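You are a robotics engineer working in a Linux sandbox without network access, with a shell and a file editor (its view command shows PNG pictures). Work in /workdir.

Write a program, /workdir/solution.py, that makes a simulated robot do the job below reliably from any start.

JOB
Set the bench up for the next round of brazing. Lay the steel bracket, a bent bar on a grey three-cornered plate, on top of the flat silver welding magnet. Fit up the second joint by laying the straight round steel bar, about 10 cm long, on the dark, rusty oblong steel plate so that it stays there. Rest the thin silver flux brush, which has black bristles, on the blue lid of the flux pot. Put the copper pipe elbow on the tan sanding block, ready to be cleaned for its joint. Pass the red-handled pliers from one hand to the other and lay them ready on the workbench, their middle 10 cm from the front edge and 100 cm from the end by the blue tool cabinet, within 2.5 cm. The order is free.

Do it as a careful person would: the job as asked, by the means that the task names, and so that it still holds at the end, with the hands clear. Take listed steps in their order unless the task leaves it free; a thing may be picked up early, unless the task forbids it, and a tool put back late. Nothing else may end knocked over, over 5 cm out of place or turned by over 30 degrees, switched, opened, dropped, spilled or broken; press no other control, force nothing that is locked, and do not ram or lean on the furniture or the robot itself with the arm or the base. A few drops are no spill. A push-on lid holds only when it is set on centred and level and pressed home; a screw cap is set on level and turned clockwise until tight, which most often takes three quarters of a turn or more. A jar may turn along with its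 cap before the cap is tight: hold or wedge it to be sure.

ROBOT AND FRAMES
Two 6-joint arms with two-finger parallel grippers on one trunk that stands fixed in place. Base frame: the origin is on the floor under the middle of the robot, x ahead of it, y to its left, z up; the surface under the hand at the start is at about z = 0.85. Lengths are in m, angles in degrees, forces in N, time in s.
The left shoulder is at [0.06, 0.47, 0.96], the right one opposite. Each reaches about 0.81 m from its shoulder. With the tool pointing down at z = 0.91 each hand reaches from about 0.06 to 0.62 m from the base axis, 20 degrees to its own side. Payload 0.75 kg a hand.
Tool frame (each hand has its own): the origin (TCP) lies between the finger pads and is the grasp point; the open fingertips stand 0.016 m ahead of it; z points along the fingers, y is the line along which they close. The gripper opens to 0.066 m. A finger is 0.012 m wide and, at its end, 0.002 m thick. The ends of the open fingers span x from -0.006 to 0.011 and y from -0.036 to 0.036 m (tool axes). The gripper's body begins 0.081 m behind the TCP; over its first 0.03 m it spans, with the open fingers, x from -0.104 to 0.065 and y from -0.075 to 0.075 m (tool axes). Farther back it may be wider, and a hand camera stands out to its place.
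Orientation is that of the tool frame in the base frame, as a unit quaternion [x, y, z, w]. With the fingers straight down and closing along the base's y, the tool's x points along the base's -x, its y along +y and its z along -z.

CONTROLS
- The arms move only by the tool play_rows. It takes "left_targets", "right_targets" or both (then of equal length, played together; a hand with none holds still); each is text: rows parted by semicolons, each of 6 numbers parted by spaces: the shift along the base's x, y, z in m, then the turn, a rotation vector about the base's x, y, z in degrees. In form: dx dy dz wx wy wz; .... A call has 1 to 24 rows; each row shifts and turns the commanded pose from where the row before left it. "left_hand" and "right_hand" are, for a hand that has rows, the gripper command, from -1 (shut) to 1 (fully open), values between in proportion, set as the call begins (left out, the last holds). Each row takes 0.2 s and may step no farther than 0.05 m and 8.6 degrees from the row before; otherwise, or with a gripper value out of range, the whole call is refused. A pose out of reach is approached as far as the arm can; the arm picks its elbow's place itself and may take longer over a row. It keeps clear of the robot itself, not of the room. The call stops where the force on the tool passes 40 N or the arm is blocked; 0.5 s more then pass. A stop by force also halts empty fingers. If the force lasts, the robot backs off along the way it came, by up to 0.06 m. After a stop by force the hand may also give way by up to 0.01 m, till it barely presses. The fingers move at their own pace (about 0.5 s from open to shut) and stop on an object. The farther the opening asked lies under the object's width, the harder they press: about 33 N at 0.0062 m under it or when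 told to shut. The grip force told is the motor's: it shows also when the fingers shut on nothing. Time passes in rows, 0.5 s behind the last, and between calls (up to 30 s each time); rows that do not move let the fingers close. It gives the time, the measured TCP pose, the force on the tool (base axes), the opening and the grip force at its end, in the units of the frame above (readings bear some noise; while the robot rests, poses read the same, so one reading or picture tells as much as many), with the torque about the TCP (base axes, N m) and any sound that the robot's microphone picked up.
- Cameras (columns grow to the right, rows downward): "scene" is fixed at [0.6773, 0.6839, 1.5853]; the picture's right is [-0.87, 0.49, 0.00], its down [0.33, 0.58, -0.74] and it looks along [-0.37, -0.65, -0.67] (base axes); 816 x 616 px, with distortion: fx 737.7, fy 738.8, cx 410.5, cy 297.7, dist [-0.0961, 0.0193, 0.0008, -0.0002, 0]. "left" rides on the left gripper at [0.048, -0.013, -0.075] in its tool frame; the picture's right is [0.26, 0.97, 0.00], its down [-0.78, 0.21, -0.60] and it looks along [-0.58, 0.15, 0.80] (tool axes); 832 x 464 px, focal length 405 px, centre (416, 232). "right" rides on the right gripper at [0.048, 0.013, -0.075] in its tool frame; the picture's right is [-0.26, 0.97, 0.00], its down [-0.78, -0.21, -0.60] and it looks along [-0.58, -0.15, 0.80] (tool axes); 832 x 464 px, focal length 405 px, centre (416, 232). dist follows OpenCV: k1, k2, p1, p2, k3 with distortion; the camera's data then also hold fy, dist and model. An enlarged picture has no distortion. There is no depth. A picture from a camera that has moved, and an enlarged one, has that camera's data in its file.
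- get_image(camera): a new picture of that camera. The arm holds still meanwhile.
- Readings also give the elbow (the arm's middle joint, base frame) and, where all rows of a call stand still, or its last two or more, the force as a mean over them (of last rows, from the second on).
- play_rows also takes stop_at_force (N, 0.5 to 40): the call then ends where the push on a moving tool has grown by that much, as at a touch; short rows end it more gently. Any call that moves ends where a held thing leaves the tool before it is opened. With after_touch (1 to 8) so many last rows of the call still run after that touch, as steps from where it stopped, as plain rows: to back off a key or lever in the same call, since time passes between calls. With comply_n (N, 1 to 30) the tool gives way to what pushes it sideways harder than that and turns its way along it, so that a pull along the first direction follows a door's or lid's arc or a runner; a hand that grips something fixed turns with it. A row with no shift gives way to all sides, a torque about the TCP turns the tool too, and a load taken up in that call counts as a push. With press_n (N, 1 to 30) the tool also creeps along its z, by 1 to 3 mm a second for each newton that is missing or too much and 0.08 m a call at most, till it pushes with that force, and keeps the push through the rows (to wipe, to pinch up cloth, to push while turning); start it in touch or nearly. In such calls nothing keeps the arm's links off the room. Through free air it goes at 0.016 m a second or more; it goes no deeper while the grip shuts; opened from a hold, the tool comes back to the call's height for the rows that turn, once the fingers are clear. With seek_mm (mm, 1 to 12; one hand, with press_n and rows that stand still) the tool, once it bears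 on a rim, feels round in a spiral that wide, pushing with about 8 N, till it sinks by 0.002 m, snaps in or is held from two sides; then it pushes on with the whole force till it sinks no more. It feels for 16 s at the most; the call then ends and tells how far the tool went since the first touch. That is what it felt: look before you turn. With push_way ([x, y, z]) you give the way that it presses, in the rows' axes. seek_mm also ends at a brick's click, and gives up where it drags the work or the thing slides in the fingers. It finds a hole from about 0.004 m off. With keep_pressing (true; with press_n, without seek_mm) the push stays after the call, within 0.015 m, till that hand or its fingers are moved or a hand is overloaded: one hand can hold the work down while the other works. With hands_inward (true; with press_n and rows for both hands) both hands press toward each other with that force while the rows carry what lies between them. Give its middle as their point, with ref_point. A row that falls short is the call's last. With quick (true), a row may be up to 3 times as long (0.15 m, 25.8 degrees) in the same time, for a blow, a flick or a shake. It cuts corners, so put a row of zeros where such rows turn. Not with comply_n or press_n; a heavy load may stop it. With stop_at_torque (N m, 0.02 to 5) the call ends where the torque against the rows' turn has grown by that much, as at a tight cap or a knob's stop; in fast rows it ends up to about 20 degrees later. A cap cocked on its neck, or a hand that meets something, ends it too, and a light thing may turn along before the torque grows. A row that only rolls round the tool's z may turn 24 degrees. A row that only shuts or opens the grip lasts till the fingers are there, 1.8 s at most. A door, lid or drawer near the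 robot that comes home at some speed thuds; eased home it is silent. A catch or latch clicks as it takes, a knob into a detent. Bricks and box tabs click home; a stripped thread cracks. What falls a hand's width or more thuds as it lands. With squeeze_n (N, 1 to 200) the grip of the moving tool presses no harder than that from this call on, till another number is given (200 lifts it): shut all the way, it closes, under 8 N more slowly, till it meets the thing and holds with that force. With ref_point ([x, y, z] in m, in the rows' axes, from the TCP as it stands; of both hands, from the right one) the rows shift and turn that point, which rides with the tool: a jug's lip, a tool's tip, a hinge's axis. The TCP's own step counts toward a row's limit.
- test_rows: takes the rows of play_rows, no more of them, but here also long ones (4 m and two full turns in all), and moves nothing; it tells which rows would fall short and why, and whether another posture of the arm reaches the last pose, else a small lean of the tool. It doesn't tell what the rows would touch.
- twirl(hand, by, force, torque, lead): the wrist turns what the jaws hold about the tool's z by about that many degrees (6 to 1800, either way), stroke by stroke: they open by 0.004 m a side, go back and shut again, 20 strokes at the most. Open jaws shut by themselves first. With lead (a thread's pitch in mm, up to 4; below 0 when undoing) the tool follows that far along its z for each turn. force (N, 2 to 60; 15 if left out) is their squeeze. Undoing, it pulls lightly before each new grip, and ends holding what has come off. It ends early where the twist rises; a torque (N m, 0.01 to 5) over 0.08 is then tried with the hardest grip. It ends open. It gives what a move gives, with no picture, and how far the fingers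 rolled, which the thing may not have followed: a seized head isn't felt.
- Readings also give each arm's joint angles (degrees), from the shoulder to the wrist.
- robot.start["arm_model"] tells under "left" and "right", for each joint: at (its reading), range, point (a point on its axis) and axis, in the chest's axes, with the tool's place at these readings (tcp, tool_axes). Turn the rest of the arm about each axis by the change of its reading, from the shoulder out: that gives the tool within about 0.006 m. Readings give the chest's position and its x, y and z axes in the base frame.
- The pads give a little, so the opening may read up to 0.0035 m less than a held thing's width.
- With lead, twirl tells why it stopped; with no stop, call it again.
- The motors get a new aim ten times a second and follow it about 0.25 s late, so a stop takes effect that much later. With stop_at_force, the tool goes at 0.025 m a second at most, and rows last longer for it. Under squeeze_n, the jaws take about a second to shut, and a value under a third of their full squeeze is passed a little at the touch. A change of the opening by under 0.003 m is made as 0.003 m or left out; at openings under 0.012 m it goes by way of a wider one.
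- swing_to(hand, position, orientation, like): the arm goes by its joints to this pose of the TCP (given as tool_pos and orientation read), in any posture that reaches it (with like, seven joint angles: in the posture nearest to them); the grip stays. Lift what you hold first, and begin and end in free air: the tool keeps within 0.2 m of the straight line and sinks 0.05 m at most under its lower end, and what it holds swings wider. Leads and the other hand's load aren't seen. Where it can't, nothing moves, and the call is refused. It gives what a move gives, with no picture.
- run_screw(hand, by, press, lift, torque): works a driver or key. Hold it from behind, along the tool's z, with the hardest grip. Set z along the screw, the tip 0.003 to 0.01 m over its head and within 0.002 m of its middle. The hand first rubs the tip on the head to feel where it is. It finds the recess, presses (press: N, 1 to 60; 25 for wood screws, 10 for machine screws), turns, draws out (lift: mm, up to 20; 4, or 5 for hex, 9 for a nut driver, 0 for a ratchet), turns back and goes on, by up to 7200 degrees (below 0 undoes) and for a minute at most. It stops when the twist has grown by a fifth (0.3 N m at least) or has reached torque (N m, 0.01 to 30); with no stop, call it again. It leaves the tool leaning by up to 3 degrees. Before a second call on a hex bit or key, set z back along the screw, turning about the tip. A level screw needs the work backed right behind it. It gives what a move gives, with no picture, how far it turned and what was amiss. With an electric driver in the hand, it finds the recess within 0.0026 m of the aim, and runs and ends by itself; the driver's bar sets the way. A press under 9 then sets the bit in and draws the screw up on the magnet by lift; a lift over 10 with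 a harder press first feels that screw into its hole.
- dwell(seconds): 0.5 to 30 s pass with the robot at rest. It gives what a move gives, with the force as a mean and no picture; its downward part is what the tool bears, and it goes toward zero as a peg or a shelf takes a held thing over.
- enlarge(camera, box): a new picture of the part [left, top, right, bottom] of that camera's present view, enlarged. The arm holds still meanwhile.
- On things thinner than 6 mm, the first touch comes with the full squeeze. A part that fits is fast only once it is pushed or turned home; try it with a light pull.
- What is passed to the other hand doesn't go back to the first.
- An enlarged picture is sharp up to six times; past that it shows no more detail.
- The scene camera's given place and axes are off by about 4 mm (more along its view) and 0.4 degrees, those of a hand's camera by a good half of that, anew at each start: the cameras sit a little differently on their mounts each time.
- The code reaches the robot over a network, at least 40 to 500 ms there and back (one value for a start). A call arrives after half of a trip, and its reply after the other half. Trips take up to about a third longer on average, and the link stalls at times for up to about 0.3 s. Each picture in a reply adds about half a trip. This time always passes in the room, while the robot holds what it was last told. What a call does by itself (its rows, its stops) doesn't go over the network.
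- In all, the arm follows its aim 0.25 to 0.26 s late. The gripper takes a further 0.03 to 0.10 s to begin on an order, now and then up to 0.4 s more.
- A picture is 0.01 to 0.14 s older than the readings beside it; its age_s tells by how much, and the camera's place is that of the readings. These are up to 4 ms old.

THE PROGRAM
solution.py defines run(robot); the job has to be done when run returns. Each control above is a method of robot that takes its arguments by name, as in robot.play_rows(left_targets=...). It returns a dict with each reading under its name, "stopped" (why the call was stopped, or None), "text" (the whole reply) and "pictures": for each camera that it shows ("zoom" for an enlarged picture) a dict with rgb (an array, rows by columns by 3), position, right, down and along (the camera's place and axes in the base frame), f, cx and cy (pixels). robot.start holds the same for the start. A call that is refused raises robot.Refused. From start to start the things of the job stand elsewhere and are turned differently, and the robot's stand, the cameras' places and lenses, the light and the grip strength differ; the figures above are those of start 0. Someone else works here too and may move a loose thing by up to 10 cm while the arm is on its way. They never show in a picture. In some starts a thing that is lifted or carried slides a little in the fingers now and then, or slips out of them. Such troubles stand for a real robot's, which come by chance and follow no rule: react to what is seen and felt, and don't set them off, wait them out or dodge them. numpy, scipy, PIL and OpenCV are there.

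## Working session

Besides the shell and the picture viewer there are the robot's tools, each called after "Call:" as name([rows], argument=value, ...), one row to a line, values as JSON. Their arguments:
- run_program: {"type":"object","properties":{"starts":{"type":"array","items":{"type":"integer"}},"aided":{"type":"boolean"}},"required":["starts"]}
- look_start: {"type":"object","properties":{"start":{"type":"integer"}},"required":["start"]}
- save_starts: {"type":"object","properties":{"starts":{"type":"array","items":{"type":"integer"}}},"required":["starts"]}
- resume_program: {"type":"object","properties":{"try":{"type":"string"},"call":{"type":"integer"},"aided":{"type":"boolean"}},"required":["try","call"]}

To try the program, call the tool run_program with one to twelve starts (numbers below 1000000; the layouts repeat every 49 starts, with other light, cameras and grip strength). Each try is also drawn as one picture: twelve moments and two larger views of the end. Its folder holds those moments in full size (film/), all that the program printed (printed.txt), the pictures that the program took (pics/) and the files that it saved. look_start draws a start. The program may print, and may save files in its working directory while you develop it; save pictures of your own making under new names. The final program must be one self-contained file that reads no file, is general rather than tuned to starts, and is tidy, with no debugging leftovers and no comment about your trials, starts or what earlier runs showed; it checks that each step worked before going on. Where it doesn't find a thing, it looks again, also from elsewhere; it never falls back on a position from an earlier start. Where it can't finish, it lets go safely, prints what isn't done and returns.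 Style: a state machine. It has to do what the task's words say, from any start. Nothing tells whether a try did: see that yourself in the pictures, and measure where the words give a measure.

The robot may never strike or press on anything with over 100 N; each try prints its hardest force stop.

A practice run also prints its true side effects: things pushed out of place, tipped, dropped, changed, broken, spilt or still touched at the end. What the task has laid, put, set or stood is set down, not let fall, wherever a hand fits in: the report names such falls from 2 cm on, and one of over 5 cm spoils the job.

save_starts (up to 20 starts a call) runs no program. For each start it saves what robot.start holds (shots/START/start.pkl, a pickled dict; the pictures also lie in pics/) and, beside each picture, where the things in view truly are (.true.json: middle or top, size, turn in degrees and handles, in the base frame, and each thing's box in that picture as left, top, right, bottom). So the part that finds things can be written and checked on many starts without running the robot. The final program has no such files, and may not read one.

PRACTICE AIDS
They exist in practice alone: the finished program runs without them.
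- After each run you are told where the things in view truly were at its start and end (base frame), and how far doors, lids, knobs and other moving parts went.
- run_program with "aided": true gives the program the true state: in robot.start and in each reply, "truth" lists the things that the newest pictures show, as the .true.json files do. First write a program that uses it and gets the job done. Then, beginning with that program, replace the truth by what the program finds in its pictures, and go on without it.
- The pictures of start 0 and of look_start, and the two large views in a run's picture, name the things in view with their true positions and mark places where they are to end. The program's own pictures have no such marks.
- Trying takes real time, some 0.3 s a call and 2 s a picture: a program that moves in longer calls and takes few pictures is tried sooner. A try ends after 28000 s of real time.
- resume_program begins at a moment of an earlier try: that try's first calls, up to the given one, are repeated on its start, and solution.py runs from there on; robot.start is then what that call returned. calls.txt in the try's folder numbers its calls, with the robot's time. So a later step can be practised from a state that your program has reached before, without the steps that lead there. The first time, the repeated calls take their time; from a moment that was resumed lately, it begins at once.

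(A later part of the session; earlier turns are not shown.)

```bash
cd /workdir; sed -n 330,660p solution.py
```

```text
                   100 * np.linalg.inv(firmness))

    def register(self, view, pivot, doubt):
        """A fix for the view, or None. It may be turned by `doubt` degrees about the pivot."""
        count = int(np.clip(np.ceil(doubt / 2.5), 1, 3))
        tilts = 2.5 * np.arange(-count, count + 1)
        for turns in ([(0, 0, 0)], itertools.product(tilts, tilts, 1.6 * tilts[count - 1:count + 2])):
            guesses = [view.at(nudged(view.pose, np.r_[0, 0, 0, np.radians(turn)], pivot)) for turn in turns]
            fits = [self.slide(guess) for guess in guesses]
            best = int(np.argmax([fit[0] for fit in fits]))
            fix = self.refine(view.at(shifted(guesses[best].pose, fits[best][1])), 0)
            for level in (0, 1, 1):
                fix = self.refine(fix.view, level)
            if fix.area > 30e-4 and fix.share > 0.55:
                return fix
        return None


# ---------------------------------------------------------------------------------------------
# Shapes, in mm in the thing's own frame: the origin lies under its middle, on what bears it.

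@dataclass
class Part:
    """Stretches of an outline, four probes to each, and balls (x, y, z, radius) that fill it."""
    colour: str
    points: np.ndarray
    along: np.ndarray       # a rod's direction: its outline lies beside the axis as it is seen
    outward: np.ndarray     # the fixed direction across a slab's edge or a rod's end
    inner: np.ndarray
    outer: np.ndarray
    weight: np.ndarray
    mate: np.ndarray        # how many stretches on the one lies that has to show with it
    balls: np.ndarray


def probes_along(corners, spacing):
    """Evenly spaced points and directions along a line of corners, in groups of four."""
    run = np.r_[0, np.cumsum(np.linalg.norm(np.diff(corners, axis=0), axis=1))]
    count = 4 * max(1, round(run[-1] / (4 * spacing)))
    marks = np.linspace(0, run[-1], count + 1)
    ends = np.stack([np.interp(marks, run, axis) for axis in corners.T], -1)
    return ((ends[1:] + ends[:-1]) / 2).reshape(-1, 4, 3), unit(np.diff(ends, axis=0)).reshape(-1, 4, 3)


def rod(colour, corners, radius, ends=(), spacing=2.5, sides=(1, -1), paired=False):
    """A round bar. If its sides are paired, a stretch counts only as far as both of them show."""
    corners, radius = np.array(corners, float) * MM, radius * MM
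    points, along = probes_along(corners, spacing * MM)
    ones, inner = np.ones(len(points)), radius - 2 * MM if radius > 5 * MM else 0.3 * radius
    rows = [(points, side * along, 0 * along, ones * inner, ones * (radius + 1.5 * MM), ones * spacing / 2.5,
             ones * side * len(points) * paired) for side in sides]
    for end in ends:
        outward = along[end, end] * (1 if end else -1)
        across = np.linspace(-0.4, 0.4, 4)[:, None] * radius * np.cross(UP, outward)
        rows.append(((corners[end] + across)[None], np.zeros((1, 4, 3)), np.tile(outward, (1, 4, 1)),
                     [-2.5 * MM], [2.5 * MM + 0.4 * radius], [2.0], [0]))
    axis = probes_along(corners, 2.5 * MM)[0].reshape(-1, 3)
    return Part(colour, *(np.concatenate(column) for column in zip(*rows)),
                np.c_[axis, np.full(len(axis), radius)])


def slab(colour, corners, top, spacing=2.5):
    """A flat top with its corners given counter-clockwise."""
    corners = np.c_[corners, np.full(len(corners), top)] * MM
    points, along = probes_along(np.r_[corners, corners[:1]], spacing * MM)
    outline, count = (corners[:, :2] / MM).astype(np.float32), len(points)
    (x0, y0), (x1, y1) = outline.min(0), outline.max(0)
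    inside = [(x, y, top) for x in np.arange(x0, x1, 2 * spacing) for y in np.arange(y0, y1, 2 * spacing)
              if cv2.pointPolygonTest(outline, (float(x), float(y)), False) > 0]
    filling = np.r_[points.reshape(-1, 3), np.array(inside) * MM]
    return Part(colour, points, 0 * along, np.cross(along, UP), np.full(count, -2 * MM),
                np.full(count, 2 * MM), np.ones(count), np.zeros(count), np.c_[filling, np.zeros(len(filling))])


def oblong(length, width):
    return np.array([(-1, -1), (1, -1), (1, 1), (-1, 1)]) * (length / 2, width / 2)


def circle(radius):
    angles = np.radians(np.arange(0, 360, 15))
    return radius * np.c_[np.cos(angles), np.sin(angles)]


def at_height(z, corners):
    return [(x, y, z) for x, y in corners]


@dataclass
class Grip:
    """A place for the fingertips, the direction in which they close and the width found there."""
    point: tuple
    closing: float
    width: float
    opening: float
    cost: float = 0.0
    droop: float = 0.0      # how far the thing may then hang down, per distance from the fingers


@dataclass(eq=False)
class Shape:
    name: str
    parts: list
    top: float              # height, in m
    level: float            # height at which it is searched for, in m
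    period: float = 360.0   # it looks the same after this turn
    middle: tuple = (0, 0)  # the point that is laid on, or that is laid on it
    grips: list = field(default_factory=list)
    crown: float = 0.0      # height of slender parts over its top, which may stand out sideways
    bound: float = np.inf   # open ends are cut off square this far from its origin
    area: tuple = WORK_AREA
    gape: float = 0.0       # how far its hinge stands open, in degrees
    forms: tuple = ()       # the shapes that a hinged thing may take, the shut one first

    def __post_init__(self):
        for key in ("points", "along", "outward", "inner", "outer", "weight", "mate", "balls"):
            setattr(self, key, np.concatenate([getattr(part, key) for part in self.parts]))
        self.mate = self.mate.astype(int) + np.arange(len(self.mate))
        self.colours = np.concatenate([[part.colour] * len(part.weight) for part in self.parts])
        self.thin = np.concatenate([[part.mate.any()] * len(part.weight) for part in self.parts])
        self.radius = np.hypot(*self.balls[:, :2].T).max() + self.balls[:, 3].max()
        self.middle = np.r_[self.middle, 0] * MM
        self.half = round(self.radius / MM) + 60
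        free = np.ones((2 * self.half + 1,) * 2, np.uint8)
        for part in self.parts:
            balls = (part.balls / MM + (self.half, self.half, 0, 0)).round().astype(np.int32)
            if not balls[:, 3].any():
                cv2.fillConvexPoly(free, cv2.convexHull(balls[:, :2].copy()), 0)
            for x, y, _, radius in balls.tolist():
                cv2.circle(free, (x, y), radius, 0, -1)
        free[np.abs(np.indices(free.shape) - self.half).max(0) * MM > self.bound] = 1
        outside, inside = (cv2.distanceTransform(mask, cv2.DIST_L2, 5) for mask in (free, 1 - free))
        self.distances = (outside - inside).T * MM
        self.depth = -self.distances.min()      # the radius of the widest circle within the footprint

    def become(self, form):
        vars(self).update(vars(form), forms=self.forms)

    def beside(self, pose, points):
        """How far points lie outside the thing's footprint; below 0 they lie within it."""
        local = (points - pose[:3, 3]) @ pose[:3, :2] / MM
        cells = local.round().clip(-self.half, self.half).astype(int)
        beyond = np.linalg.norm(local - cells, axis=-1) * MM
        return self.distances[cells[:, 0] + self.half, cells[:, 1] + self.half] + beyond

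    def gaps(self, pose, points):
        """How far points are from the column in which the thing lies."""
        above = points[:, 2] - pose[2, 3] - self.top - self.crown
        beside = self.beside(pose, points) - 0.42 * np.clip(above + self.crown, 0, self.crown)
        return np.where(np.minimum(beside, above) > 0, np.hypot(beside, above), np.maximum(beside, above))

    def solids(self, pose):
        """Convex sets of points that cover the thing."""
        covers = []
        for part in self.parts:
            corners = (part.balls[:, None, :3] + part.balls[:, None, 3:] * STAR).reshape(-1, 3) * (1, 1, 0)
            covers.append(carry(pose, np.r_[corners, corners + self.top * UP]))
        return covers

    def evidence(self, view, poses):
        """For each pose and stretch of outline: how clearly it shows, and whether it is in view."""
        turn = poses[:, :3, :3].transpose(0, 2, 1)
        points, along, outward = (array.reshape(-1, 3) @ turn
                                  for array in (self.points, self.along, self.outward))
        points = points + poses[:, None, :3, 3]
        outward = outward + unit(np.cross(along, points - view.position))
        tones, shown = [], True
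        for offset in (self.inner, self.outer):
            tone, seen = view.sample(points + outward * np.repeat(offset, 4)[:, None])
            tones.append(tone.reshape(len(poses), -1, 4, 3).mean(2))
            shown = shown & seen.reshape(len(poses), -1, 4).all(2)
        contrast = np.linalg.norm((tones[0] - tones[1]) * (1.0, 2.5, 3.0), axis=-1)
        fill = np.zeros_like(contrast)
        for colour in set(self.colours):
            mine = self.colours == colour
            fill[:, mine] = colour_match(tones[0][:, mine], colour)
        clearness = contrast / (contrast + 0.25) * (0.2 + 0.8 * fill) + 1e-6
        return 2 / (1 / clearness + 1 / clearness[:, self.mate]), shown & shown[:, self.mate]

    def rate(self, views, poses, alike=False):
        """Merit for choosing among poses, mean clearness and the share of the outline in view.

        If the poses are alike, only what is in view at the first of them counts.
        """
        total, count, weight = 0.0, 0, self.weight / self.weight.sum()
        for view in views:
            clearness, seen = self.evidence(view, poses)
            seen &= seen[0] | (not alike)
            total, count = total + clearness * seen, count + seen
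        clearness, share = total / np.maximum(count, 1), (count > 0) @ weight
        return ((clearness - 0.3) * count ** 0.25) @ weight, clearness @ weight / (share + 1e-6), share

    def fit(self, views, pose, reach, twists=None):
        """The best pose near the given one; it may move by mixtures of the unit twists."""
        if twists is None:
            twists = np.array([[1, 0, 0, 0, 0, 0], [0, 1, 0, 0, 0, 0], [0, 0, 0, 0, 0, 1 / self.radius]])
        step = 2 * MM
        count = max(1, round(reach / step))
        while step > 0.2 * MM:
            moves = np.array(list(itertools.product(range(-count, count + 1), repeat=len(twists))))
            moves = moves[np.argsort(np.abs(moves).sum(1))] * step @ twists
            poses = np.tile(pose, (len(moves), 1, 1))
            poses[:, :3, :3] = Rotation.from_rotvec(moves[:, 3:]).as_matrix() @ pose[:3, :3]
            poses[:, :3, 3] += moves[:, :3]
            merit, clearness, share = self.rate(views, poses, True)
            best = merit.argmax()
            pose, count = poses[best], 1
            step *= 0.85 if best else 0.5
        return Sighting(self, pose, merit[best], clearness[best], share[best])

    def candidates(self, view, area, z, count):
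        """Poses on a level plane at which the thing's main colour has about its outline."""
        step, part = np.clip(self.top / 6, 2 * MM, 4 * MM), self.parts[0]
        top = view.from_above(area, step, z + self.level)
        colour = cv2.GaussianBlur(colour_match(top.tone, part.colour) * top.seen, (0, 0), 0.7)
        left, upper, width, height = cv2.boundingRect(cv2.dilate(np.uint8(colour > 0.2), None, iterations=30))
        window = np.s_[upper:upper + height + 1, left:left + width + 1]
        colour, places = colour[window].copy(), top.points(z + self.level)[window]
        mine = self.colours == part.colour
        across = (self.outward + np.cross(self.along, UP))[mine]
        inner = self.points[mine] + across * self.inner[mine, None, None]
        outer = self.points[mine] + across * (self.outer[mine, None, None] + 4 * MM)
        sides = np.sign(self.mate - np.arange(len(self.mate)))[mine]
        half = int(self.radius / step) + 6

        def fit(yaw, side):
            kernel = np.zeros((2 * half + 1,) * 2, np.float32)
            for points, sign in ((inner, 1.0), (outer[sides * side >= 0], -0.8)):
                cells = (points.reshape(-1, 3) @ spin("z", yaw).T / step).round().astype(int) + half
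                np.add.at(kernel, (cells[:, 0], cells[:, 1]), sign / len(cells))
            return np.uint8(250 * cv2.filter2D(colour, -1, kernel, borderType=cv2.BORDER_CONSTANT).clip(0, 1))

        yaws = np.arange(0, self.period, np.clip(np.degrees(5 * MM / self.radius), 3, 10))
        fits = [np.min([fit(yaw, side) for side in {sides.min(), sides.max()}], 0) for yaw in yaws]
        fits, found = np.array(fits), []
        while len(found) < count and fits.max() > 250 * 0.15:
            turn, row, column = np.unravel_index(fits.argmax(), fits.shape)
            found.append(lying(*places[row, column, :2], z, yaws[turn]))
            alike = np.abs(wrap(yaws - yaws[turn], self.period)) < 25
            fits[alike, max(row - 8, 0):row + 9, max(column - 8, 0):column + 9] = 0
            fits[alike] *= self.beside(found[-1], places.reshape(-1, 3)).reshape(colour.shape) > 5 * MM
        return found

    def plausible(self, views, pose):
        """Whether a thin rod on the bench shows from end to end and has wood beside it, as far as it is in view."""
        if pose[2, 3] > BENCH_Z + MM or not self.thin.any():
            return True
        clearness, seen = map(np.concatenate, zip(*(self.evidence(view, pose[None]) for view in views)))
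        sides = carry(pose, self.balls[:, :3] * (1, 1, 0) + 10 * MM * STAR[2::4, None])
        tones, shown = map(np.concatenate, zip(*(view.sample(sides) for view in views)))
        broken = self.thin & seen.any(0) & ((clearness * seen).max(0) < 0.25)
        return not broken.any() and colour_match(tones[shown], "wood").sum() >= 0.45 * shown.sum()

    def search(self, views, area, allowed, z=BENCH_Z, count=8):
        """The best sighting within an area and at an allowed position, or None."""
        poses = [self.fit([view], pose, 4 * MM).pose
                 for view in views for pose in self.candidates(view, area, z, count)]
        poses = np.array([pose for pose in poses if allowed(pose[:3, 3]) and self.plausible(views, pose)])
        return self.fit(views, poses[self.rate(views, poses)[0].argmax()], 2 * MM) if len(poses) else None


@dataclass
class Sighting:
    form: Shape
    pose: np.ndarray
    merit: float
    clearness: float
    share: float


def pliers(gape, forms=()):
    """The pliers with their halves turned apart about the rivet. Gaping ones are too wide for the usual grips."""
    def spread(corners):
        rivet = np.array([46, 0, 0])
        return [(rivet + spin("z", np.sign(y * (x - rivet[0])) * gape / 2) @ ((x, y, 0) - rivet))[:2]
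                for x, y in corners]

    handle = np.array([(-86, 20.5), (-53, 21.3), (-23, 19.2), (14, 14)])
    parts = [rod("red", at_height(8, spread(handle * (1, side))), 6.5, (0,)) for side in (1, -1)]
    parts.append(slab("steel", spread([(32, -11), (68, -12), (86, -6.5), (86, 6.5), (68, 12), (32, 11)]), 13))
    grips = [Grip((-10, 0), 90, 50, 66, 0.0, 0.15), Grip((-33, 0), 90, 53, 66, 0.3, 0.3),
             Grip((-50, 0), 90, 54, 66, 1.5, 0.6), Grip((4, 0), 90, 48, 66, 0.0, 0.15)]
    pinches = [Grip((10, 0), 90, 46, 66), Grip((24, 0), 90, 34, 66, 1.0)]
    return Shape("pliers", parts, top=16 * MM, level=8 * MM, middle=(0, -4), grips=pinches if gape else grips,
                 gape=gape, forms=forms)


BRACKET = Shape(
    "bracket",
    [rod("dull", at_height(6, [(-5, 43), (21.6, 35.6), (39.6, 29), (53, 20.3), (60, 11.9), (62, 4.4),
                               (59, -3.2), (51.6, -8.6), (30.6, -16), (0.6, -28), (-30, -39)]), 3.5),
     slab("dull", [(-64.5, 52.4), (-63, 25.4), (-56.4, -10.7), (-46.5, -42), (-39.3, -53.3),
                   (-23.4, -9.2), (-4, 44)], 3)],
    top=11 * MM, level=5 * MM, middle=(-6, 4),
    grips=[Grip((3, 41), 77, 7, 24, 0.0, 0.8), Grip((0, -29), 111.5, 7, 24, 9.0, 0.8)])
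BAR = Shape(
    "round bar", [rod("steel", at_height(3, [(-49.5, 0), (49.5, 0)]), 3, (0, -1), 6, paired=True)],
    top=6 * MM, level=3 * MM, period=180,
    grips=[Grip((0, 0), 90, 6, 26), Grip((-18, 0), 90, 6, 26, 1.0), Grip((18, 0), 90, 6, 26, 1.0)])
BRUSH = Shape(
    "flux brush",
    [rod("steel", at_height(3.5, [(-75, 0), (53, 0)]), 3.5, (0,), 5, paired=True),
     rod("black", at_height(3.5, [(55, 0), (75, 0)]), 4.5, (-1,))],
    top=7 * MM, level=3.5 * MM, middle=(-2, 0),
    grips=[Grip((-2, 0), 90, 7, 26), Grip((-18, 0), 90, 7, 26, 1.0), Grip((14, 0), 90, 7, 26, 1.0)])
ELBOW = Shape(
    "copper elbow",
    [rod("copper", at_height(12.5, [(11.5, 24), (11.5, 3)]), 12.2, spacing=1.3),
     rod("copper", at_height(12.5, [(-3, -11.5), (-24, -11.5)]), 12.2, spacing=1.3),
     rod("copper", at_height(12.5, [(11.5, 3), (11.3, -1), (10.5, -3.5), (7.7, -7.7), (3.5, -10.5), (1, -11.3),
                                    (-3, -11.5)]), 11, sides=(1,))],
    top=25 * MM, level=12.5 * MM, middle=(1, -1), bound=24.5 * MM,
    grips=[Grip((11.5, 16), 0, 24, 44), Grip((-16, -11.5), 90, 24, 44),
           Grip((0, -2), 0, 46, 66, 3.0), Grip((2, 0), 90, 46, 66, 3.0)])
PLIERS = pliers(0, tuple(pliers(gape) for gape in range(0, 26, 5)))
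MAGNET = Shape(
    "welding magnet",
    [slab("steel", [(-69, 48.5), (-41.4, -48.6), (-32.4, -53.4), (68.5, -45.5), (63.9, -2.1),
                    (-17.4, 53.4)], 21)],
    top=21 * MM, level=21 * MM, middle=(-3, -4))
PLATE = Shape("steel plate", [slab("steel", oblong(100, 75), 3)], top=3 * MM, level=3 * MM, period=180)
LID = Shape("flux pot", [slab("blue", circle(36.5), 49)], top=49 * MM, level=49 * MM, period=1)
BLOCK = Shape("sanding block", [slab("tan", oblong(109, 61), 30)], top=30 * MM, level=30 * MM, period=180)
BRICK = Shape("fire brick", [slab("pale", oblong(230, 114), 64, 4)], top=66 * MM, level=64 * MM, period=180,
              area=(0.30, 0.96, -0.10, 0.70))
TORCH = Shape("gas torch", [slab("orange", circle(42), 2, 5)], top=0.24, level=2 * MM, period=1, crown=0.24)


# ---------------------------------------------------------------------------------------------
# The hand, in mm in the tool frame.

class Mishap(Exception):
```

```bash
cd /workdir; cat src/p2_motion.py
```

```text
# ---------------------------------------------------------------------------------------------
# The hand, in mm in the tool frame.

class Mishap(Exception):
    """A step has not gone as planned."""


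def tool_axes(yaw, tilt, lean=0.0):
    """Fingers down, their tips swung forward by `tilt` and sideways by `lean`."""
    return Rotation.from_euler("ZXY", (yaw, lean, 180 - tilt), degrees=True).as_matrix()


def prism(*sections):
    """The corners of a body between two sections (x from, x to, y from, y to, z)."""
    return np.array([[[(x, y, z) for y in (y0, y1)] for x in (x0, x1)]
                     for x0, x1, y0, y1, z in sections], float) * MM


def box(x0, x1, y0, y1, z0, z1):
    return prism((x0, x1, y0, y1, z0), (x0, x1, y0, y1, z1))


def skin(corners, spacing):
    """Points all over a prism's faces."""
    blends = []
    for axis in range(3):
        length = np.linalg.norm(np.diff(corners, axis=axis), axis=-1).max()
        shares = np.linspace(0, 1, int(np.ceil(length / spacing)) + 1)
        blends.append(np.c_[1 - shares, shares])
    points = np.einsum("ai,bj,ck,ijkx->abcx", *blends, corners)
    outer = np.ones(points.shape[:3], bool)
    outer[1:-1, 1:-1, 1:-1] = False
    return points[outer]


FINGER = [prism((-4, 9, 0, 2.5, 16), (-11, 15, 1, 10, -4)),
          prism((-11, 15, 1, 10, -4), (-27, 29, 3, 27, -50)),
          prism((-27, 29, 3, 27, -50), (-22, 22, 3, 27, -76))]
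BODY = [box(-30, 30, -77, 77, -75, -110), box(38, 65, -26, 26, -70, -100), box(-32, 32, -32, 32, -110, -235),
        box(-112, -55, -26, 26, -88, -142), box(-55, -30, -15, 15, -112, -140)]
FINGER_SKIN = np.concatenate([skin(part, spacing * MM) for part, spacing in zip(FINGER, (5, 10, 14))])
BODY_SKIN = np.concatenate([skin(part, 15 * MM) for part in BODY])
FINGERTIP = FINGER[0][0].reshape(-1, 3)
WIDEST = 66 * MM


def both_fingers(points, opening):
    points = points.reshape(-1, 3) + (0, opening / 2, 0)
    return [points, points * (1, -1, 1)]


def hand_skin(opening):
    return np.concatenate(both_fingers(FINGER_SKIN, opening) + [BODY_SKIN])


def allowance(points):
    """How far points of the hand may lie from where they are thought to be."""
    return 1.5 * MM + 0.03 * np.linalg.norm(points, axis=1)


# ---------------------------------------------------------------------------------------------
# The arms.

class Posture:
    """How an arm stands when its readings give this pose."""

    UPPER, FORE, HAND, CRANK = 0.306, 0.300, 0.200, 11.3
    FRICTION = np.array([0.17, 0.42, 0.50, 0.30, 0.33, 0.15])               # degrees
    FRICTION_PER_TORQUE = np.array([0.0, 0.09, 0.0, 0.0, 0.0, 0.0])         # degrees per N m
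    SAG = np.array([0.0, 0.175, 0.07, 0.3, 0.3, 0.0])

    def __init__(self, shoulder, pose):
        self.shoulder, self.pose = shoulder, pose
        self.wrist = pose[:3, 3] - self.HAND * pose[:3, 2]
        x, y, z = self.wrist - shoulder
        self.heading, self.span = np.arctan2(y, x), np.sqrt(x * x + y * y + z * z)
        pitch, excess = np.arctan2(np.hypot(x, y), z), self.UPPER ** 2 - self.FORE ** 2
        upper = pitch - np.arccos(np.clip((self.span ** 2 + excess) / (2 * self.UPPER * self.span), -1, 1))
        fore = pitch + np.arccos(np.clip((self.span ** 2 - excess) / (2 * self.FORE * self.span), -1, 1))
        ahead = np.array([np.cos(self.heading), np.sin(self.heading), 0.0])
        self.elbow = shoulder + self.UPPER * (np.sin(upper) * ahead + np.cos(upper) * UP)
        self.links = np.array([np.cos(fore) * ahead - np.sin(fore) * UP, (-ahead[1], ahead[0], 0.0),
                               np.sin(fore) * ahead + np.cos(fore) * UP])
        local = self.links @ pose[:3, :3]
        self.angles = np.degrees([self.heading, upper, fore - upper, np.arctan2(local[1, 2], local[0, 2]),
                                  np.arccos(np.clip(local[2, 2], -1, 1)),
                                  np.arctan2(local[2, 1], -local[2, 0])]) + (0, -self.CRANK, self.CRANK, 0, 0, 0)

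    @classmethod
    def tool_pose(cls, shoulder, angles):
        heading, upper, elbow, twist, bend, roll = angles
        wrist = shoulder + spin("z", heading) @ (cls.UPPER * spin("y", upper + cls.CRANK)[:, 2]
                                                 + cls.FORE * spin("y", upper + elbow)[:, 2])
        axes = spin("ZY", (heading, upper + elbow)) @ spin("ZYZ", (twist, bend, roll))
        return frame(wrist + cls.HAND * axes[:, 2], axes)

    def leeway(self):
        """For each limit: 1 or more well clear of it, 0 as near as is planned, about -0.3 at it."""
        heading, upper, _, twist, bend, roll = self.angles
        return np.array([(0.590 - self.span) / 0.045, (self.span - 0.16) / 0.08, (68 - upper) / 6,
                         (upper + 75) / 20, (120 - abs(heading)) / 20, (100 - abs(twist)) / 50,
                         (bend - 12) / 20, (123 - bend) / 10, (168 - abs(roll)) / 25,
                         (np.hypot(*(self.wrist - self.shoulder)[:2]) - 0.12) / 0.08])

    def strain(self, least=0.0):
        """0 for an easy posture, more near a limit, infinite with less than the least leeway."""
        leeway = self.leeway()
        stretch = 5 * ramp(self.span, 0.560, 0.590)     # the joints' friction then reads as a great force
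        return np.inf if leeway.min() < least else 2 * (np.maximum(1 - leeway, 0) ** 2).sum() + stretch

    def yaw(self):
        """The tool's yaw, counted on through full turns as the last joint goes."""
        about = self.angles[0] - self.angles[5]
        return about + wrap(np.degrees(np.arctan2(-self.pose[0, 1], self.pose[1, 1])) - about)

    def bones(self):
        """Points along the middle of the upper arm and the forearm."""
        return np.r_[np.linspace(self.shoulder, self.elbow, 8), np.linspace(self.elbow, self.wrist, 10)]

    def sleeve(self):
        """Points all round the upper arm and the forearm."""
        ring = 0.045 * np.r_[np.eye(3), -np.eye(3)]
        return (self.bones()[:, None] + ring).reshape(-1, 3)

    def joints(self):
        """The joints' axes, and a point on each."""
        twist = np.radians(self.angles[3])
        bend_axis = np.cos(twist) * self.links[1] - np.sin(twist) * self.links[0]
        return (np.array([UP, self.links[1], self.links[1], self.links[2], bend_axis, self.pose[:3, 2]]),
                np.array([self.shoulder, self.shoulder, self.elbow] + [self.wrist] * 3))

    def jacobian(self):
        axes, pivots = self.joints()
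        return np.c_[np.cross(axes, self.pose[:3, 3] - pivots), axes].T

    def lag(self, directions):
        """By how many degrees weight and friction keep joints that move so from their commands."""
        axes, pivots = self.joints()
        middles = (self.shoulder + self.elbow) / 2, (self.elbow + self.wrist) / 2, (self.wrist + self.pose[:3, 3]) / 2
        torques = sum(np.cross(middle - pivots, -weight * UP) * (np.arange(6) < borne)[:, None]
                      for middle, weight, borne in zip(middles, (7.8, 7.8, 9.8), (2, 3, 6)))
        torques = (torques * axes).sum(1)
        return directions * (self.FRICTION + self.FRICTION_PER_TORQUE * np.abs(torques)) - self.SAG * torques


def spot_jacobian(camera, spots, pivot):
    """How spots seen on the bench move with a twist of the camera about a pivot."""
    rays = spots - camera
    moves = np.concatenate([np.tile(np.eye(3), (len(spots), 1, 1)),
                            np.cross(np.eye(3), (spots - pivot)[:, None])], 1)
    moves -= moves[..., 2:] * (rays / rays[:, 2:])[:, None]
    return moves[..., :2].transpose(0, 2, 1).reshape(-1, 6)


class Calibration:
    """A Kalman filter for how far the hands are from their readings, and the map from the room.

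    The unknowns are in units of their usual sizes: six for the fixed camera and, for each arm,
    offsets and sags of the joints, a twist of the hand, one of its camera and a passing rest.
    """

    DEGREE = np.radians(1.0)
    SCENE = np.repeat([5 * MM, 0.4 * DEGREE], 3)
    HAND = np.repeat([8 * MM, 0.5 * DEGREE], 3)
    MOUNT = np.r_[2.5 * MM, 2 * MM, 2.5 * MM, [0.25 * DEGREE] * 3]
    REST = np.repeat([1.0 * MM, 0.3 * DEGREE], 3)
    NOISE = np.repeat([0.7 * MM, 0.3 * DEGREE], 3)
    PER_ARM = 27

    def __init__(self, scene_position):
        self.scene_position = scene_position
        self.values = np.zeros(6 + 2 * self.PER_ARM)
        self.spread = np.eye(len(self.values))
        self.last = {}

    def map_error(self, spots):
        return -spot_jacobian(self.scene_position, spots, self.scene_position) * self.SCENE

    def on_map(self, spot):
        """Where a spot on the bench lies on the map."""
        return spot + np.r_[self.map_error(spot[None]) @ self.values[:6], 0]

    def kept(self, arm, posture):
        """The share of the passing rest that holds at this posture."""
        change = posture.angles - self.last.get(arm, np.inf)
        return np.exp(-0.5 * (change ** 2).sum() / 25 ** 2)

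    def effects(self, arm, posture, camera):
        """The twist of the tool, or of the tool as its camera tells it, for each unknown."""
        tool, jacobian = posture.pose[:3, 3], posture.jacobian()
        axes = np.kron(np.eye(2), posture.pose[:3, :3])
        spots = np.r_[tool[:2], BENCH_Z] + 0.06 * STAR
        above = np.r_[tool[:2], max(tool[2], BENCH_Z) + 0.08]
        effects = np.zeros((6, len(self.values)))
        effects[:, :6] = np.linalg.lstsq(spot_jacobian(above, spots, tool), self.map_error(spots), None)[0]
        sagging = jacobian[:, [1, 2, 4]]
        effects[:, self.own(arm)] = np.c_[
            jacobian * 2 * self.DEGREE, sagging * sagging[2] * 2 * self.DEGREE, axes * self.HAND,
            axes * self.MOUNT * camera, np.diag(self.REST) * self.kept(arm, posture)]
        return effects

    def own(self, arm):
        first = 6 + self.PER_ARM * (arm.side == "right")
        return slice(first, first + self.PER_ARM)

    def error(self, arm, posture, camera=False, mapped=True):
        first = 0 if mapped else 6
        return self.effects(arm, posture, camera)[:, first:] @ self.values[first:]

    def doubt(self, arm, posture):
        """By how many degrees the camera may be turned from where it is expected."""
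        effects = self.effects(arm, posture, True)[3:]
        return 2.5 * np.degrees(np.sqrt(np.diag(effects @ self.spread @ effects.T).max()))

    def update(self, arm, camera, rows, measured, noise):
        """Takes in a measure of these rows of the error, unless it is far out. Tells whether it did."""
        posture = arm.posture
        kept, stop = np.ones(len(self.values)), self.own(arm).stop
        kept[stop - 6:stop] = self.kept(arm, posture)
        self.values *= kept
        self.spread = self.spread * np.outer(kept, kept) + np.diag(1 - kept ** 2)
        self.last[arm] = posture.angles
        effects = self.effects(arm, posture, camera)[rows]
        surprise = measured - effects @ self.values
        weight = np.linalg.inv(effects @ self.spread @ effects.T + noise)
        if surprise @ weight @ surprise > 120:
            return False
        gain = self.spread @ effects.T @ weight
        self.values += gain @ surprise
        self.spread -= gain @ effects @ self.spread
        return True

    def learn(self, arm, camera, fix):
        """Takes in how a fix differs from the camera's pose as read."""
        reading = arm.reading
        twist = twist_between(reading, fix.view.pose @ np.linalg.inv(camera) @ reading)
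        lever = np.eye(6)
        lever[:3, 3:] = np.cross(np.eye(3), reading[:3, 3] - camera[:3, 3]).T
        return self.update(arm, True, np.s_[:], twist, lever @ fix.spread @ lever.T + np.diag(self.NOISE ** 2))

    def feel(self, arm, height):
        """Takes in that the fingertips have met a surface this much higher than was expected."""
        self.update(arm, False, np.s_[2:3], self.error(arm, arm.posture)[2] - height, (1.2 * MM) ** 2)


class Arm:
    """One arm. Its poses are given on the map; only `reading` is as the robot reports it."""

    BRISK, CAREFUL, GENTLE = (0.040, 8.0), (0.022, 6.0), (0.006, 3.0)      # m and degrees a row
    PLAY = np.array([0.08, 0.08, 0.12, 0.25, 0.25, 0.25])                  # no joint turns back for less

    def __init__(self, robot, side, readings, calibration):
        self.robot, self.side, self.readings, self.calibration = robot, side, readings, calibration
        self.shoulder = np.add(readings["chest position"], readings["arm_model"][side]["point"][1])
        self.sign, self.partner = np.sign(self.shoulder[1]), None
        camera = View.of(readings["pictures"][side], 1.0)
        self.camera = camera.at(np.linalg.inv(self.reading) @ camera.pose)      # in the tool frame
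        self.forget_command()

    @property
    def reading(self):
        axes = Rotation.from_quat(self.readings[f"{self.side}_orientation"]).as_matrix()
        return frame(self.readings[f"{self.side}_tool_pos"], axes)

    @property
    def posture(self):
        return Posture(self.shoulder, self.reading)

    @property
    def pose(self):
        return nudged(self.reading, self.calibration.error(self, self.posture))

    @property
    def width(self):
        return self.readings[f"{self.side}_width"]

    @property
    def push(self):
        """The upward force on the tool, with the joints' friction."""
        return self.readings[f"{self.side}_contact_force"][2]

    def posture_for(self, pose):
        posture = Posture(self.shoulder, pose)
        for _ in range(2):
            posture = Posture(self.shoulder, nudged(pose, -self.calibration.error(self, posture)))
        return posture

    def way(self, start, end, pace):
        """Poses from one to the other, easing in and out, without passing the last joint's stop."""
        yaws = [Posture(self.shoulder, pose).yaw() for pose in (start, end)]
        first, last = (spin("z", -yaw) @ pose[:3, :3] for yaw, pose in zip(yaws, (start, end)))
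        bend = Rotation.from_matrix(last @ first.T).as_rotvec()
        shift, turn = end[:3, 3] - start[:3, 3], yaws[1] - yaws[0]
        rows = max(np.linalg.norm(shift) / pace[0], np.linalg.norm(np.degrees(bend) + turn * UP) / pace[1])
        shares = np.r_[0, 0.4, np.ones(int(rows)), 0.6].cumsum() if rows > 1 else np.arange(2.0)
        return [frame(start[:3, 3] + share * shift,
                      spin("z", yaws[0] + share * turn) @ Rotation.from_rotvec(share * bend).as_matrix() @ first)
                for share in shares / shares[-1]]

    def play(self, commands, **more):
        """Takes the commanded pose through these poses, in rows that are short enough."""
        rows = []
        for command in commands:
            row = twist_between(self.command, command) * np.repeat([1, np.degrees(1)], 3)
            count = 1 + int(max(np.linalg.norm(row[:3]) / 0.049, np.linalg.norm(row[3:]) / 8.5))
            rows += [" ".join(f"{value:.5f}" for value in row / count)] * count
            self.command = command
        for first in range(0, len(rows), 24):
            targets = {f"{self.side}_targets": ";".join(rows[first:first + 24])}
            self.readings.update(self.robot.play_rows(**targets, **more))
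            if self.readings["stopped"]:
                self.forget_command()
                self.partner.forget_command()
                raise Mishap(f"the {self.side} arm stopped: {self.readings['stopped']}")

    def forget_command(self):
        """Takes a guess for the commanded pose."""
        self.directions, self.offsets, self.anchored = np.zeros(6), np.zeros(6), False
        self.command = Posture.tool_pose(self.shoulder, self.posture.angles + self.posture.lag(0))

    def anchor(self):
        """In free air: makes the commanded pose the one that is guessed."""
        if not self.anchored:
            self.forget_command()
            self.readings.update(self.robot.swing_to(
                hand=self.side, position=self.command[:3, 3].tolist(), like=self.readings[f"{self.side}_joint angles"],
                orientation=Rotation.from_matrix(self.command[:3, :3]).as_quat().tolist()))
            self.anchored = True

    def commands_for(self, poses, start):
        """What leads the readings from `start` through these poses: each joint is commanded ahead by its lag."""
        first, commands = Posture(self.shoulder, start), []
        angles = first.angles
        for pose in poses:
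            posture = Posture(self.shoulder, pose)
            change = posture.angles - angles
            directions = np.where(np.abs(change) > self.PLAY, np.sign(change), self.directions)
            if not commands and (directions != self.directions).any():
                commands.append(angles + first.lag(directions))
            angles = np.where(change * directions > 0, posture.angles, angles)
            self.directions = directions
            commands.append(angles + posture.lag(directions))
        return [Posture.tool_pose(self.shoulder, command + self.offsets) for command in commands]

    def move(self, goal, pace, tolerance=np.inf):
        """Goes straight to a pose through free air, and mends up to three times what is left of it."""
        target = self.posture_for(goal).pose
        for _ in range(4):
            self.play(self.commands_for(self.way(self.reading, target, pace)[1:], self.reading))
            lag = Posture(self.shoulder, self.command).angles - self.posture.angles
            self.offsets = np.clip(lag - self.posture.lag(self.directions), -2.5, 2.5)
            self.anchored &= np.abs(self.offsets).max() < 2.0
            left = distance_between(self.reading, target)
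            if left > 50 * MM:
                self.anchored = False
                self.anchor()
                raise Mishap(f"the {self.side} arm has fallen short")
            if left < tolerance:
                break

    def touch_down(self, goal):
        """Sinks till the fingertips or the load rest on something. Gives the height over the goal."""
        self.move(shifted(goal, 20 * MM * UP), self.GENTLE, 3 * MM)
        self.move(shifted(goal, 9 * MM * UP), self.GENTLE)
        least = np.clip(np.linalg.norm((goal[:3, 3] - self.shoulder)[:2]) / 200, MM, 2 * MM)
        aim, free, height = self.reading, np.clip(self.push, 6, 10), self.pose[2, 3] - goal[2, 3]
        behind = min(height - 9 * MM, 0)
        while height > -14 * MM:
            step = np.clip(height - 4 * MM, least, 3 * least)
            self.play(self.commands_for([shifted(aim, -step * UP)], aim))
            aim, sunk = shifted(aim, -step * UP), height - (self.pose[2, 3] - goal[2, 3])
            height, behind = height - sunk, behind + step - max(sunk, 0)
            if sunk > 0.8 * MM:
                behind = min(behind, 0.9 * MM)
            if behind > 2.6 * least or (step - sunk > 0.8 * MM and self.push > free + 6):
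                return height
        raise Mishap(f"the {self.side} hand has met no surface")

    def relax(self):
        """Takes most of the push off what the hand rests on, without lifting it."""
        posture = self.posture
        angles = posture.angles + posture.lag(-0.4 * self.directions) + self.offsets
        self.play([Posture.tool_pose(self.shoulder, angles)])

    def ease_off(self):
        """Raises the command bit by bit, till the hand just leaves what it presses on."""
        height = self.reading[2, 3]
        command = self.commands_for([shifted(self.reading, 4 * MM * UP)], self.reading)[-1]
        for short in np.arange(7, -8, -1.5) * MM:
            self.play([shifted(command, -short * UP)])
            if self.reading[2, 3] > height + 0.4 * MM:
                break

    def set_opening(self, opening):
        self.play([self.command] * 3, **{f"{self.side}_hand": float(np.clip(2 * opening / WIDEST - 1, -1, 1))})

    def solids(self, fingers_only=False):
        """Convex sets of points that cover the arm as it stands."""
        pose, posture = self.pose, self.posture
        solids = [carry(pose, points) for part in FINGER for points in both_fingers(part, self.width)]
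        if not fingers_only:
            cube = box(-45, 45, -45, 45, -45, 45).reshape(-1, 3)
            solids += [carry(pose, part.reshape(-1, 3)) for part in BODY]
            solids += [np.r_[cube + posture.elbow, cube + end] for end in (posture.shoulder, posture.wrist)]
        return solids
```

```bash
cd /workdir; cat src/p3_plan.py
```

```text
# ---------------------------------------------------------------------------------------------
# The bench as it is known, and plans for the hands.

SUPPORTS = {BRACKET: MAGNET, BAR: PLATE, ELBOW: BLOCK, PLIERS: None, BRUSH: LID}     # in order of work
SEARCH_ORDER = (LID, BLOCK, PLIERS, MAGNET, BRICK, PLATE, BRACKET, ELBOW, BRUSH, BAR)
FROM_FRONT, FROM_END = 0.10, 1.00           # where the pliers are laid
HOVER = 35 * MM
CRUISE = BENCH_Z + 0.085                    # a hand on its way clears any loose thing at this height


@dataclass
class Grasp:
    arm: Arm
    shape: Shape
    grip: Grip
    opening: float
    hold: np.ndarray        # the tool's pose in the thing's frame
    cost: float
    kind: tuple             # shared by grasps that are much alike

    @property
    def pad(self):
        """The point between the pads, in the thing's frame."""
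        return np.r_[np.multiply(self.grip.point, MM), self.shape.level]

    def load_pose(self):
        return self.arm.pose @ np.linalg.inv(self.hold)

    def hanging(self):
        """Balls that fill the thing as low as it may hang, in its own frame."""
        balls = self.shape.balls[::2].copy()
        balls[:, 2] -= self.grip.droop * np.linalg.norm(balls[:, :2] - self.pad[:2], axis=1)
        return balls

    def over(self, where):
        """The tool's pose with the thing held clear over a place."""
        return shifted(where @ self.hold, max(HOVER, 5 * MM - self.hanging()[:, 2].min()) * UP)


@dataclass
class Plan:
    grasp: Grasp
    place: np.ndarray       # the thing's pose at the end
    cost: float
    taker: Grasp = None     # the other hand's grasp and the thing's pose while it is passed
    meeting: np.ndarray = None


def cheapest(options, rate):
    """The best of (least cost, option) pairs and its cost, with what `rate` adds to that."""
    best, least = None, np.inf
    for cost, option in sorted(options, key=lambda pair: pair[0]):
        if cost >= least:
            break
        cost += rate(option)
        if cost < least:
            best, least = option, cost
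    return best, least


def crowding(gap, wanted):
    """The cost of having less room than is wanted."""
    return np.inf if gap < -3 * MM else 10 * ramp(gap, wanted, -3 * MM) ** 2


def turn_between(first, second):
    return np.degrees(np.linalg.norm(twist_between(first, second)[3:]))


def backed(pose, distance):
    return shifted(pose, -distance * pose[:3, 2])


class Planner:
    def __init__(self, arms):
        self.arms = arms
        self.things = {}        # shape: pose on the map
        self.front = None       # x of the bench's front edge
        self.goal = None        # of the pliers
        self.failures = Counter()       # by the kind of grasp

    def middle(self, shape):
        return carry(self.things[shape], shape.middle)

    def target(self, shape):
        """Where the thing's middle is to lie, or None if that is not known."""
        support = SUPPORTS[shape]
        if support is None:
            return self.goal
        return self.middle(support) + support.top * UP if support in self.things else None

    def gap(self, points, margins, skip=()):
        """The least distance of points, less their margins, from the things on the bench."""
        low, high = points.min(0) - 0.09, points.max(0) + 0.09
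        gaps = [(shape.gaps(pose, points) - margins).min() for shape, pose in self.things.items()
                if shape not in skip and pose[2, 3] + shape.top + shape.crown > low[2]
                and (np.abs(pose[:2, 3].clip(low[:2], high[:2]) - pose[:2, 3]) < shape.radius).all()]
        return min(gaps, default=0.04)

    def room(self, posture, pose, opening, skip=(), load=None):
        """The gap between an arm with its load and what stands about."""
        hand = hand_skin(opening)
        points, margins = carry(pose, hand), allowance(hand)
        gap = min((points[:, 2] - margins)[-len(BODY_SKIN):].min() - BENCH_Z, self.gap(points, margins, skip),
                  self.gap(posture.bones(), 0.05, skip))
        if load:
            balls = load.hanging()
            points = carry(pose @ np.linalg.inv(load.hold), balls[:, :3])
            gap = min(gap, self.gap(points, balls[:, 3] + 3 * MM, skip))
        return gap

    def rate(self, arm, pose, opening, wanted, skip=(), load=None):
        """The cost of having a hand at a pose."""
        if Posture(arm.shoulder, pose).span > 0.63:
            return np.inf
        posture = arm.posture_for(pose)
        strain = posture.strain()
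        if strain == np.inf:
            return strain
        return strain + crowding(self.room(posture, pose, opening, skip, load), wanted)

    def rate_contact(self, grasp, where, skip):
        """The cost of holding a thing where it lies, and of hovering over that."""
        pose = where @ grasp.hold
        cost = self.rate(grasp.arm, pose, grasp.opening, 14 * MM, skip)
        if cost < np.inf:
            over_edge = ramp(carry(where, grasp.pad)[0] - self.front, 6 * MM, -2 * MM)
            cost += 0.5 * grasp.arm.posture_for(grasp.over(where)).strain() + 20 * over_edge
        return cost

    def grasps(self, shape, arm):
        """All ways to take a thing with the fingertips down on what bears it."""
        leans, narrowings = ((0,), (0,)) if shape is PLIERS else ((0, -10, 10), (0, 1))
        for grip, flip, tilt, lean, narrow in itertools.product(
                shape.grips, (-90, 90), (0, 12, -12, 24, -24, 34, -34, 42, 49), leans, narrowings):
            axes = tool_axes(grip.closing + flip, tilt, lean)
            opening = (grip.opening - narrow * 0.4 * (grip.opening - grip.width)) * MM
            height = -(np.concatenate(both_fingers(FINGERTIP, grip.width * MM)) @ axes[2]).min()
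            pad = np.r_[np.multiply(grip.point, MM), shape.level]
            hold = frame(pad + axes[:, 2] * (height - pad[2]) / axes[2, 2], axes)
            hand = hand_skin(opening)
            gap = (shape.gaps(np.eye(4), carry(hold, hand)) - allowance(hand)).min()
            cost = (grip.cost + (tilt / 28) ** 2 + 0.5 * (tilt > 45) + 0.6 * abs(lean) + 1.5 * narrow
                    + 0.5 * crowding(gap, 4 * MM))
            kind = arm, shape, grip.point, flip, np.sign(tilt)
            if cost < np.inf:
                yield Grasp(arm, shape, grip, opening, hold, cost + max(self.failures[kind] - 1, 0), kind)

    def places(self, shape):
        """The poses in which a thing may end, with their costs."""
        support, target, places = SUPPORTS[shape], self.target(shape), []
        shifts = np.r_[[np.zeros(3)], 12 * MM * STAR, 24 * MM * STAR] if support else np.zeros((1, 3))
        under = self.things[support] if support else np.eye(4)
        for shift in shifts @ under[:3, :3].T:
            if support and support.beside(under, (target + shift)[None])[0] > -22 * MM:
                continue
            for yaw in range(0, 360, 20 if shift.any() else 10):
                axes = spin("z", yaw + yaw_of(under))
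                place = frame(target + shift - axes @ shape.middle, axes)
                points, radii = carry(place, shape.balls[:, :3]), shape.balls[:, 3]
                cost = crowding(self.gap(points, radii + 3 * MM, (shape, support)), 20 * MM)
                if support:
                    overhang = support.beside(under, points) + radii + 6 * MM
                    cost += 600 * np.maximum(overhang, 0).mean() * (support is not LID)
                    cost += 2 * ramp(self.gap(points * (1, 1, 0), radii, (shape, support)), 15 * MM, 0)
                places.append((cost + (500 if support is LID else 150) * np.linalg.norm(shift), place))
        return places

    def rate_carry(self, grasp, start, end):
        """The cost of the turn and the postures on the way of a thing from one pose to another."""
        arm = grasp.arm
        postures = [Posture(arm.shoulder, pose) for pose in arm.way(grasp.over(start), grasp.over(end), (0.10, 30))]
        turn = abs(postures[-1].yaw() - postures[0].yaw())
        return turn / 120 + max((posture.strain(-0.1) for posture in postures[1:-1]), default=0) / 10

    def place_for(self, grasp, places, start=None):
        """The best place for a thing that is held so and comes from the pose `start`, and its cost."""
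        if not places:
            return None, np.inf
        shape, support = grasp.shape, SUPPORTS[grasp.shape]
        costs, poses = (np.array(column) for column in zip(*places))
        wrists = (poses @ backed(grasp.hold, Posture.HAND))[:, :3, 3]
        costs[np.linalg.norm(wrists - grasp.arm.shoulder, axis=1) > 0.62] = np.inf
        skip = (shape,)
        if poses[0, 2, 3] > BENCH_Z + MM:
            skip = (shape, support)
            tips = (poses @ np.r_[grasp.pad, 1])[:, :3]
            costs += 3 * ramp(support.beside(self.things[support], tips), -12 * MM, 0)
        turns = np.zeros(len(poses))
        if start is not None:
            turns = np.abs(wrap(np.degrees(np.arctan2(poses[:, 1, 0], poses[:, 0, 0])) - yaw_of(start))) / 120

        def rate(index):
            cost = self.rate_contact(grasp, poses[index], skip)
            if cost < np.inf and start is not None:
                cost += self.rate_carry(grasp, start, poses[index]) - turns[index]
            return cost

        best, cost = cheapest(zip(costs + turns, range(len(poses))), rate)
        return None if best is None else poses[best], cost

    def plan(self, shape, arms, places):
        """The best way to take a thing to one of these places with one of these arms, or None."""
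        start, ends = self.things[shape], {}

        def rate(grasp):
            cost = self.rate_contact(grasp, start, (shape,))
            if cost < np.inf:
                ends[id(grasp)], more = self.place_for(grasp, places, start)
                cost += more
            return cost

        grasp, cost = cheapest([(grasp.cost, grasp) for arm in arms for grasp in self.grasps(shape, arm)], rate)
        return grasp and Plan(grasp, ends[id(grasp)], cost)

    def onward(self, shape, arms):
        """The grasps, with their costs, by which a thing is best laid down where it is to end."""
        ends, best = self.places(shape), []
        for arm in arms:
            grasps = [(grasp.cost + self.place_for(grasp, ends)[1], grasp)
                      for grasp in self.grasps(shape, arm)]
            best += sorted(grasps, key=lambda pair: pair[0])[:4]
        return best

    def free_spots(self, shape):
        """Poses on the bench, with their costs, in which a thing would lie clear of the others."""
        spots = []
        for x, y, yaw in itertools.product(np.arange(0.08, 0.29, 0.04), np.arange(-0.25, 0.26, 0.05),
                                           range(0, 360, 45)):
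            spot = lying(self.front + x, y, BENCH_Z, yaw)
            points = carry(spot, shape.balls[:, :3])
            cost = crowding(self.gap(points, shape.balls[:, 3] + 10 * MM, (shape,)), 30 * MM)
            if cost < 3 and points[:, 0].min() > self.front + 0.03:
                spots.append((cost, spot))
        return spots

    def plan_relay(self, shape, arms, onward):
        """A way to a free spot on the bench at which one of the onward grasps can be made, or None."""
        spots = [(2 + cost + cheapest(onward, lambda grasp: self.rate_contact(grasp, spot, (shape,)))[1], spot)
                 for cost, spot in self.free_spots(shape)]
        return self.plan(shape, arms, spots)

    def plan_passing(self, shape, giver, start=None):
        """The best way for one hand to hold a thing and for the other to lay it down, or None."""
        picks = [(grasp.cost + (0 if start is None else self.rate_contact(grasp, start, (shape,))), grasp)
                 for grasp in self.grasps(shape, giver)]
        picks, places, pairs = [pick for pick in picks if pick[0] < np.inf], self.places(shape), []
        for grasp in self.grasps(shape, giver.partner) if picks else ():
            place, cost = self.place_for(grasp, places)
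            pairs += [(first + grasp.cost + cost, Plan(pick, place, 0, grasp)) for first, pick in picks
                      if np.linalg.norm(pick.pad - grasp.pad) > 35 * MM]

        def rate(plan):
            cost = 2 * crowding(self.between_hands(plan.grasp, plan.taker), 22 * MM)
            if cost < np.inf:
                plan.meeting, more = self.meeting_for(plan, start)
                cost += more
            return cost

        plan, cost = cheapest(pairs, rate)
        if plan:
            plan.cost = cost
        return plan

    @staticmethod
    def between_hands(giver, taker):
        """The least gap between two hands while the one comes and the other goes."""
        hand = hand_skin(WIDEST)
        first, second = (np.concatenate([carry(backed(grasp.hold, step), hand) for step in steps])
                         for grasp, steps in ((giver, (0, 0.03)), (taker, (0,))))
        coming = cKDTree(first[:len(hand)]).query(carry(backed(taker.hold, 0.03), hand))[0].min()
        return min(cKDTree(first).query(second)[0].min(), coming) - 12 * MM

    def meeting_for(self, plan, start):
        """A pose for the thing, low over the bench, at which both hands can hold it."""
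        shape = plan.grasp.shape

        def rate(meeting):
            cost = 0.0
            for grasp in plan.taker, plan.grasp:
                pose = meeting @ grasp.hold
                if cost < np.inf:
                    cost += self.rate(grasp.arm, pose, WIDEST, 25 * MM, (shape,), grasp)
                if cost < np.inf:
                    cost += 0.5 * grasp.arm.posture_for(backed(pose, 0.06)).strain()
            if cost < np.inf and start is not None:
                cost += 0.5 * (self.rate_carry(plan.grasp, start, meeting)
                               + self.rate_carry(plan.taker, meeting, plan.place))
            return cost

        options = [(15 * height + 3 * np.hypot(x, y) + abs(turn) / 90,
                    frame(self.goal + (x, y, height), spin("z", turn) @ plan.place[:3, :3]))
                   for x, y, height, turn in itertools.product(
                       (0.0, 0.04), (0.0, 0.05, 0.10, 0.15), (0.045, 0.07, 0.10), (0, -20, 20, -45, 45))]
        return cheapest(options, rate)

    def viewpoint(self, arm, shape, like):
        """A pose, turned much like the given one, from which the hand's camera sees all of a thing."""
        point, points = self.middle(shape), carry(self.things[shape], shape.balls[:, :3])
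        yaw = np.degrees(np.arctan2(-like[0, 1], like[1, 1]))
        tilt = np.degrees(np.arctan2(-like[2, 0], -like[2, 2]))
        outward = wrap(np.degrees(arm.posture_for(like).heading) - yaw)
        options = []
        for share, lean, slant, distance in itertools.product(
                (0, 0.5, 1), {0, 12, 24, round(tilt)}, (26, 32, 38, 46), (0.20, 0.17, 0.24)):
            axes = tool_axes(yaw + share * outward, lean)
            ray = axes @ spin("y", -slant) @ unit(np.array([0, -5 * arm.camera.pose[1, 3], 1]))
            pose = frame(point - distance * ray - axes @ arm.camera.pose[:3, 3], axes)
            cut = (arm.camera.at(pose @ arm.camera.pose).project(points)[:, 1] < 35).mean()
            if pose[2, 3] > point[2] + 0.055:
                options.append((share * abs(outward) / 40 + abs(lean - tilt) / 25 + abs(distance - 0.2) * 15
                                + max(lean + slant - 30, 0) / 10 + 25 * cut, pose))
        return cheapest(options, lambda pose: self.rate(arm, pose, arm.width, 30 * MM))[0]

    def route(self, arm, goal, load):
        """Poses by way of which the hand goes to a goal, as low as is clear of everything."""
        start, opening, partner = arm.pose, arm.width, arm.partner
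        hand = hand_skin(opening)
        other = cKDTree(np.r_[carry(partner.pose, hand_skin(partner.width)), partner.posture.sleeve()])

        def within_reach(pose, height):
            pose = shifted(pose, max(height - pose[2, 3], 0) * UP)
            posture = arm.posture_for(pose)
            inward = unit((arm.shoulder - posture.wrist) * (1, 1, 0))
            return shifted(pose, 1.3 * max(posture.span - 0.565, 0) * inward)

        def rate(corners):
            cost = 0.0
            for first, second in zip([start] + corners, corners):
                poses = arm.way(first, second, (0.025, 12))
                for before, pose in zip(poses, poses[1:]):
                    posture = arm.posture_for(pose)
                    apart = other.query(np.r_[carry(pose, hand), posture.sleeve()], distance_upper_bound=0.06)[0]
                    gap = min(self.room(posture, pose, opening, (), load), apart.min() - 20 * MM)
                    trouble = 25 * crowding(max(gap, -3 * MM), 25 * MM) + 1e4 * max(-gap, 0)
                    cost += distance_between(before, pose) * (trouble + min(2 * posture.strain(-0.2), 1200))
            return cost

        options, lowest = [], min(start[2, 3], goal[2, 3])
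        if np.linalg.norm((goal - start)[:2, 3]) > 0.07:
            lowest = max(lowest, CRUISE)
        for rise in np.arange(0, max(1.10 - lowest, 0.01), 0.025):
            up, over = within_reach(start, lowest + rise), within_reach(goal, lowest + rise)
            half = arm.way(up, over, (0.01, 2))
            half = half[len(half) // 2]
            if not load:
                half = frame(half[:3, 3], tool_axes(Posture(arm.shoulder, half).yaw(), 0))
            aside = (0, 0.12 * arm.sign, 0)
            detours = shifted(half, (min(0.36 - half[0, 3], 0.10), 0, 0)), shifted(up, aside), shifted(over, aside)
            options += [(6 * rise, [up, over, goal])] + [(6 * rise + 2, [up, by, over, goal]) for by in detours]
        corners, cost = cheapest(options, rate)
        if cost > 40:
            raise Mishap(f"no clear way for the {arm.side} hand")
        return [second for first, second in zip([start] + corners, corners)
                if np.abs(twist_between(first, second)).max() > 1e-4]
```

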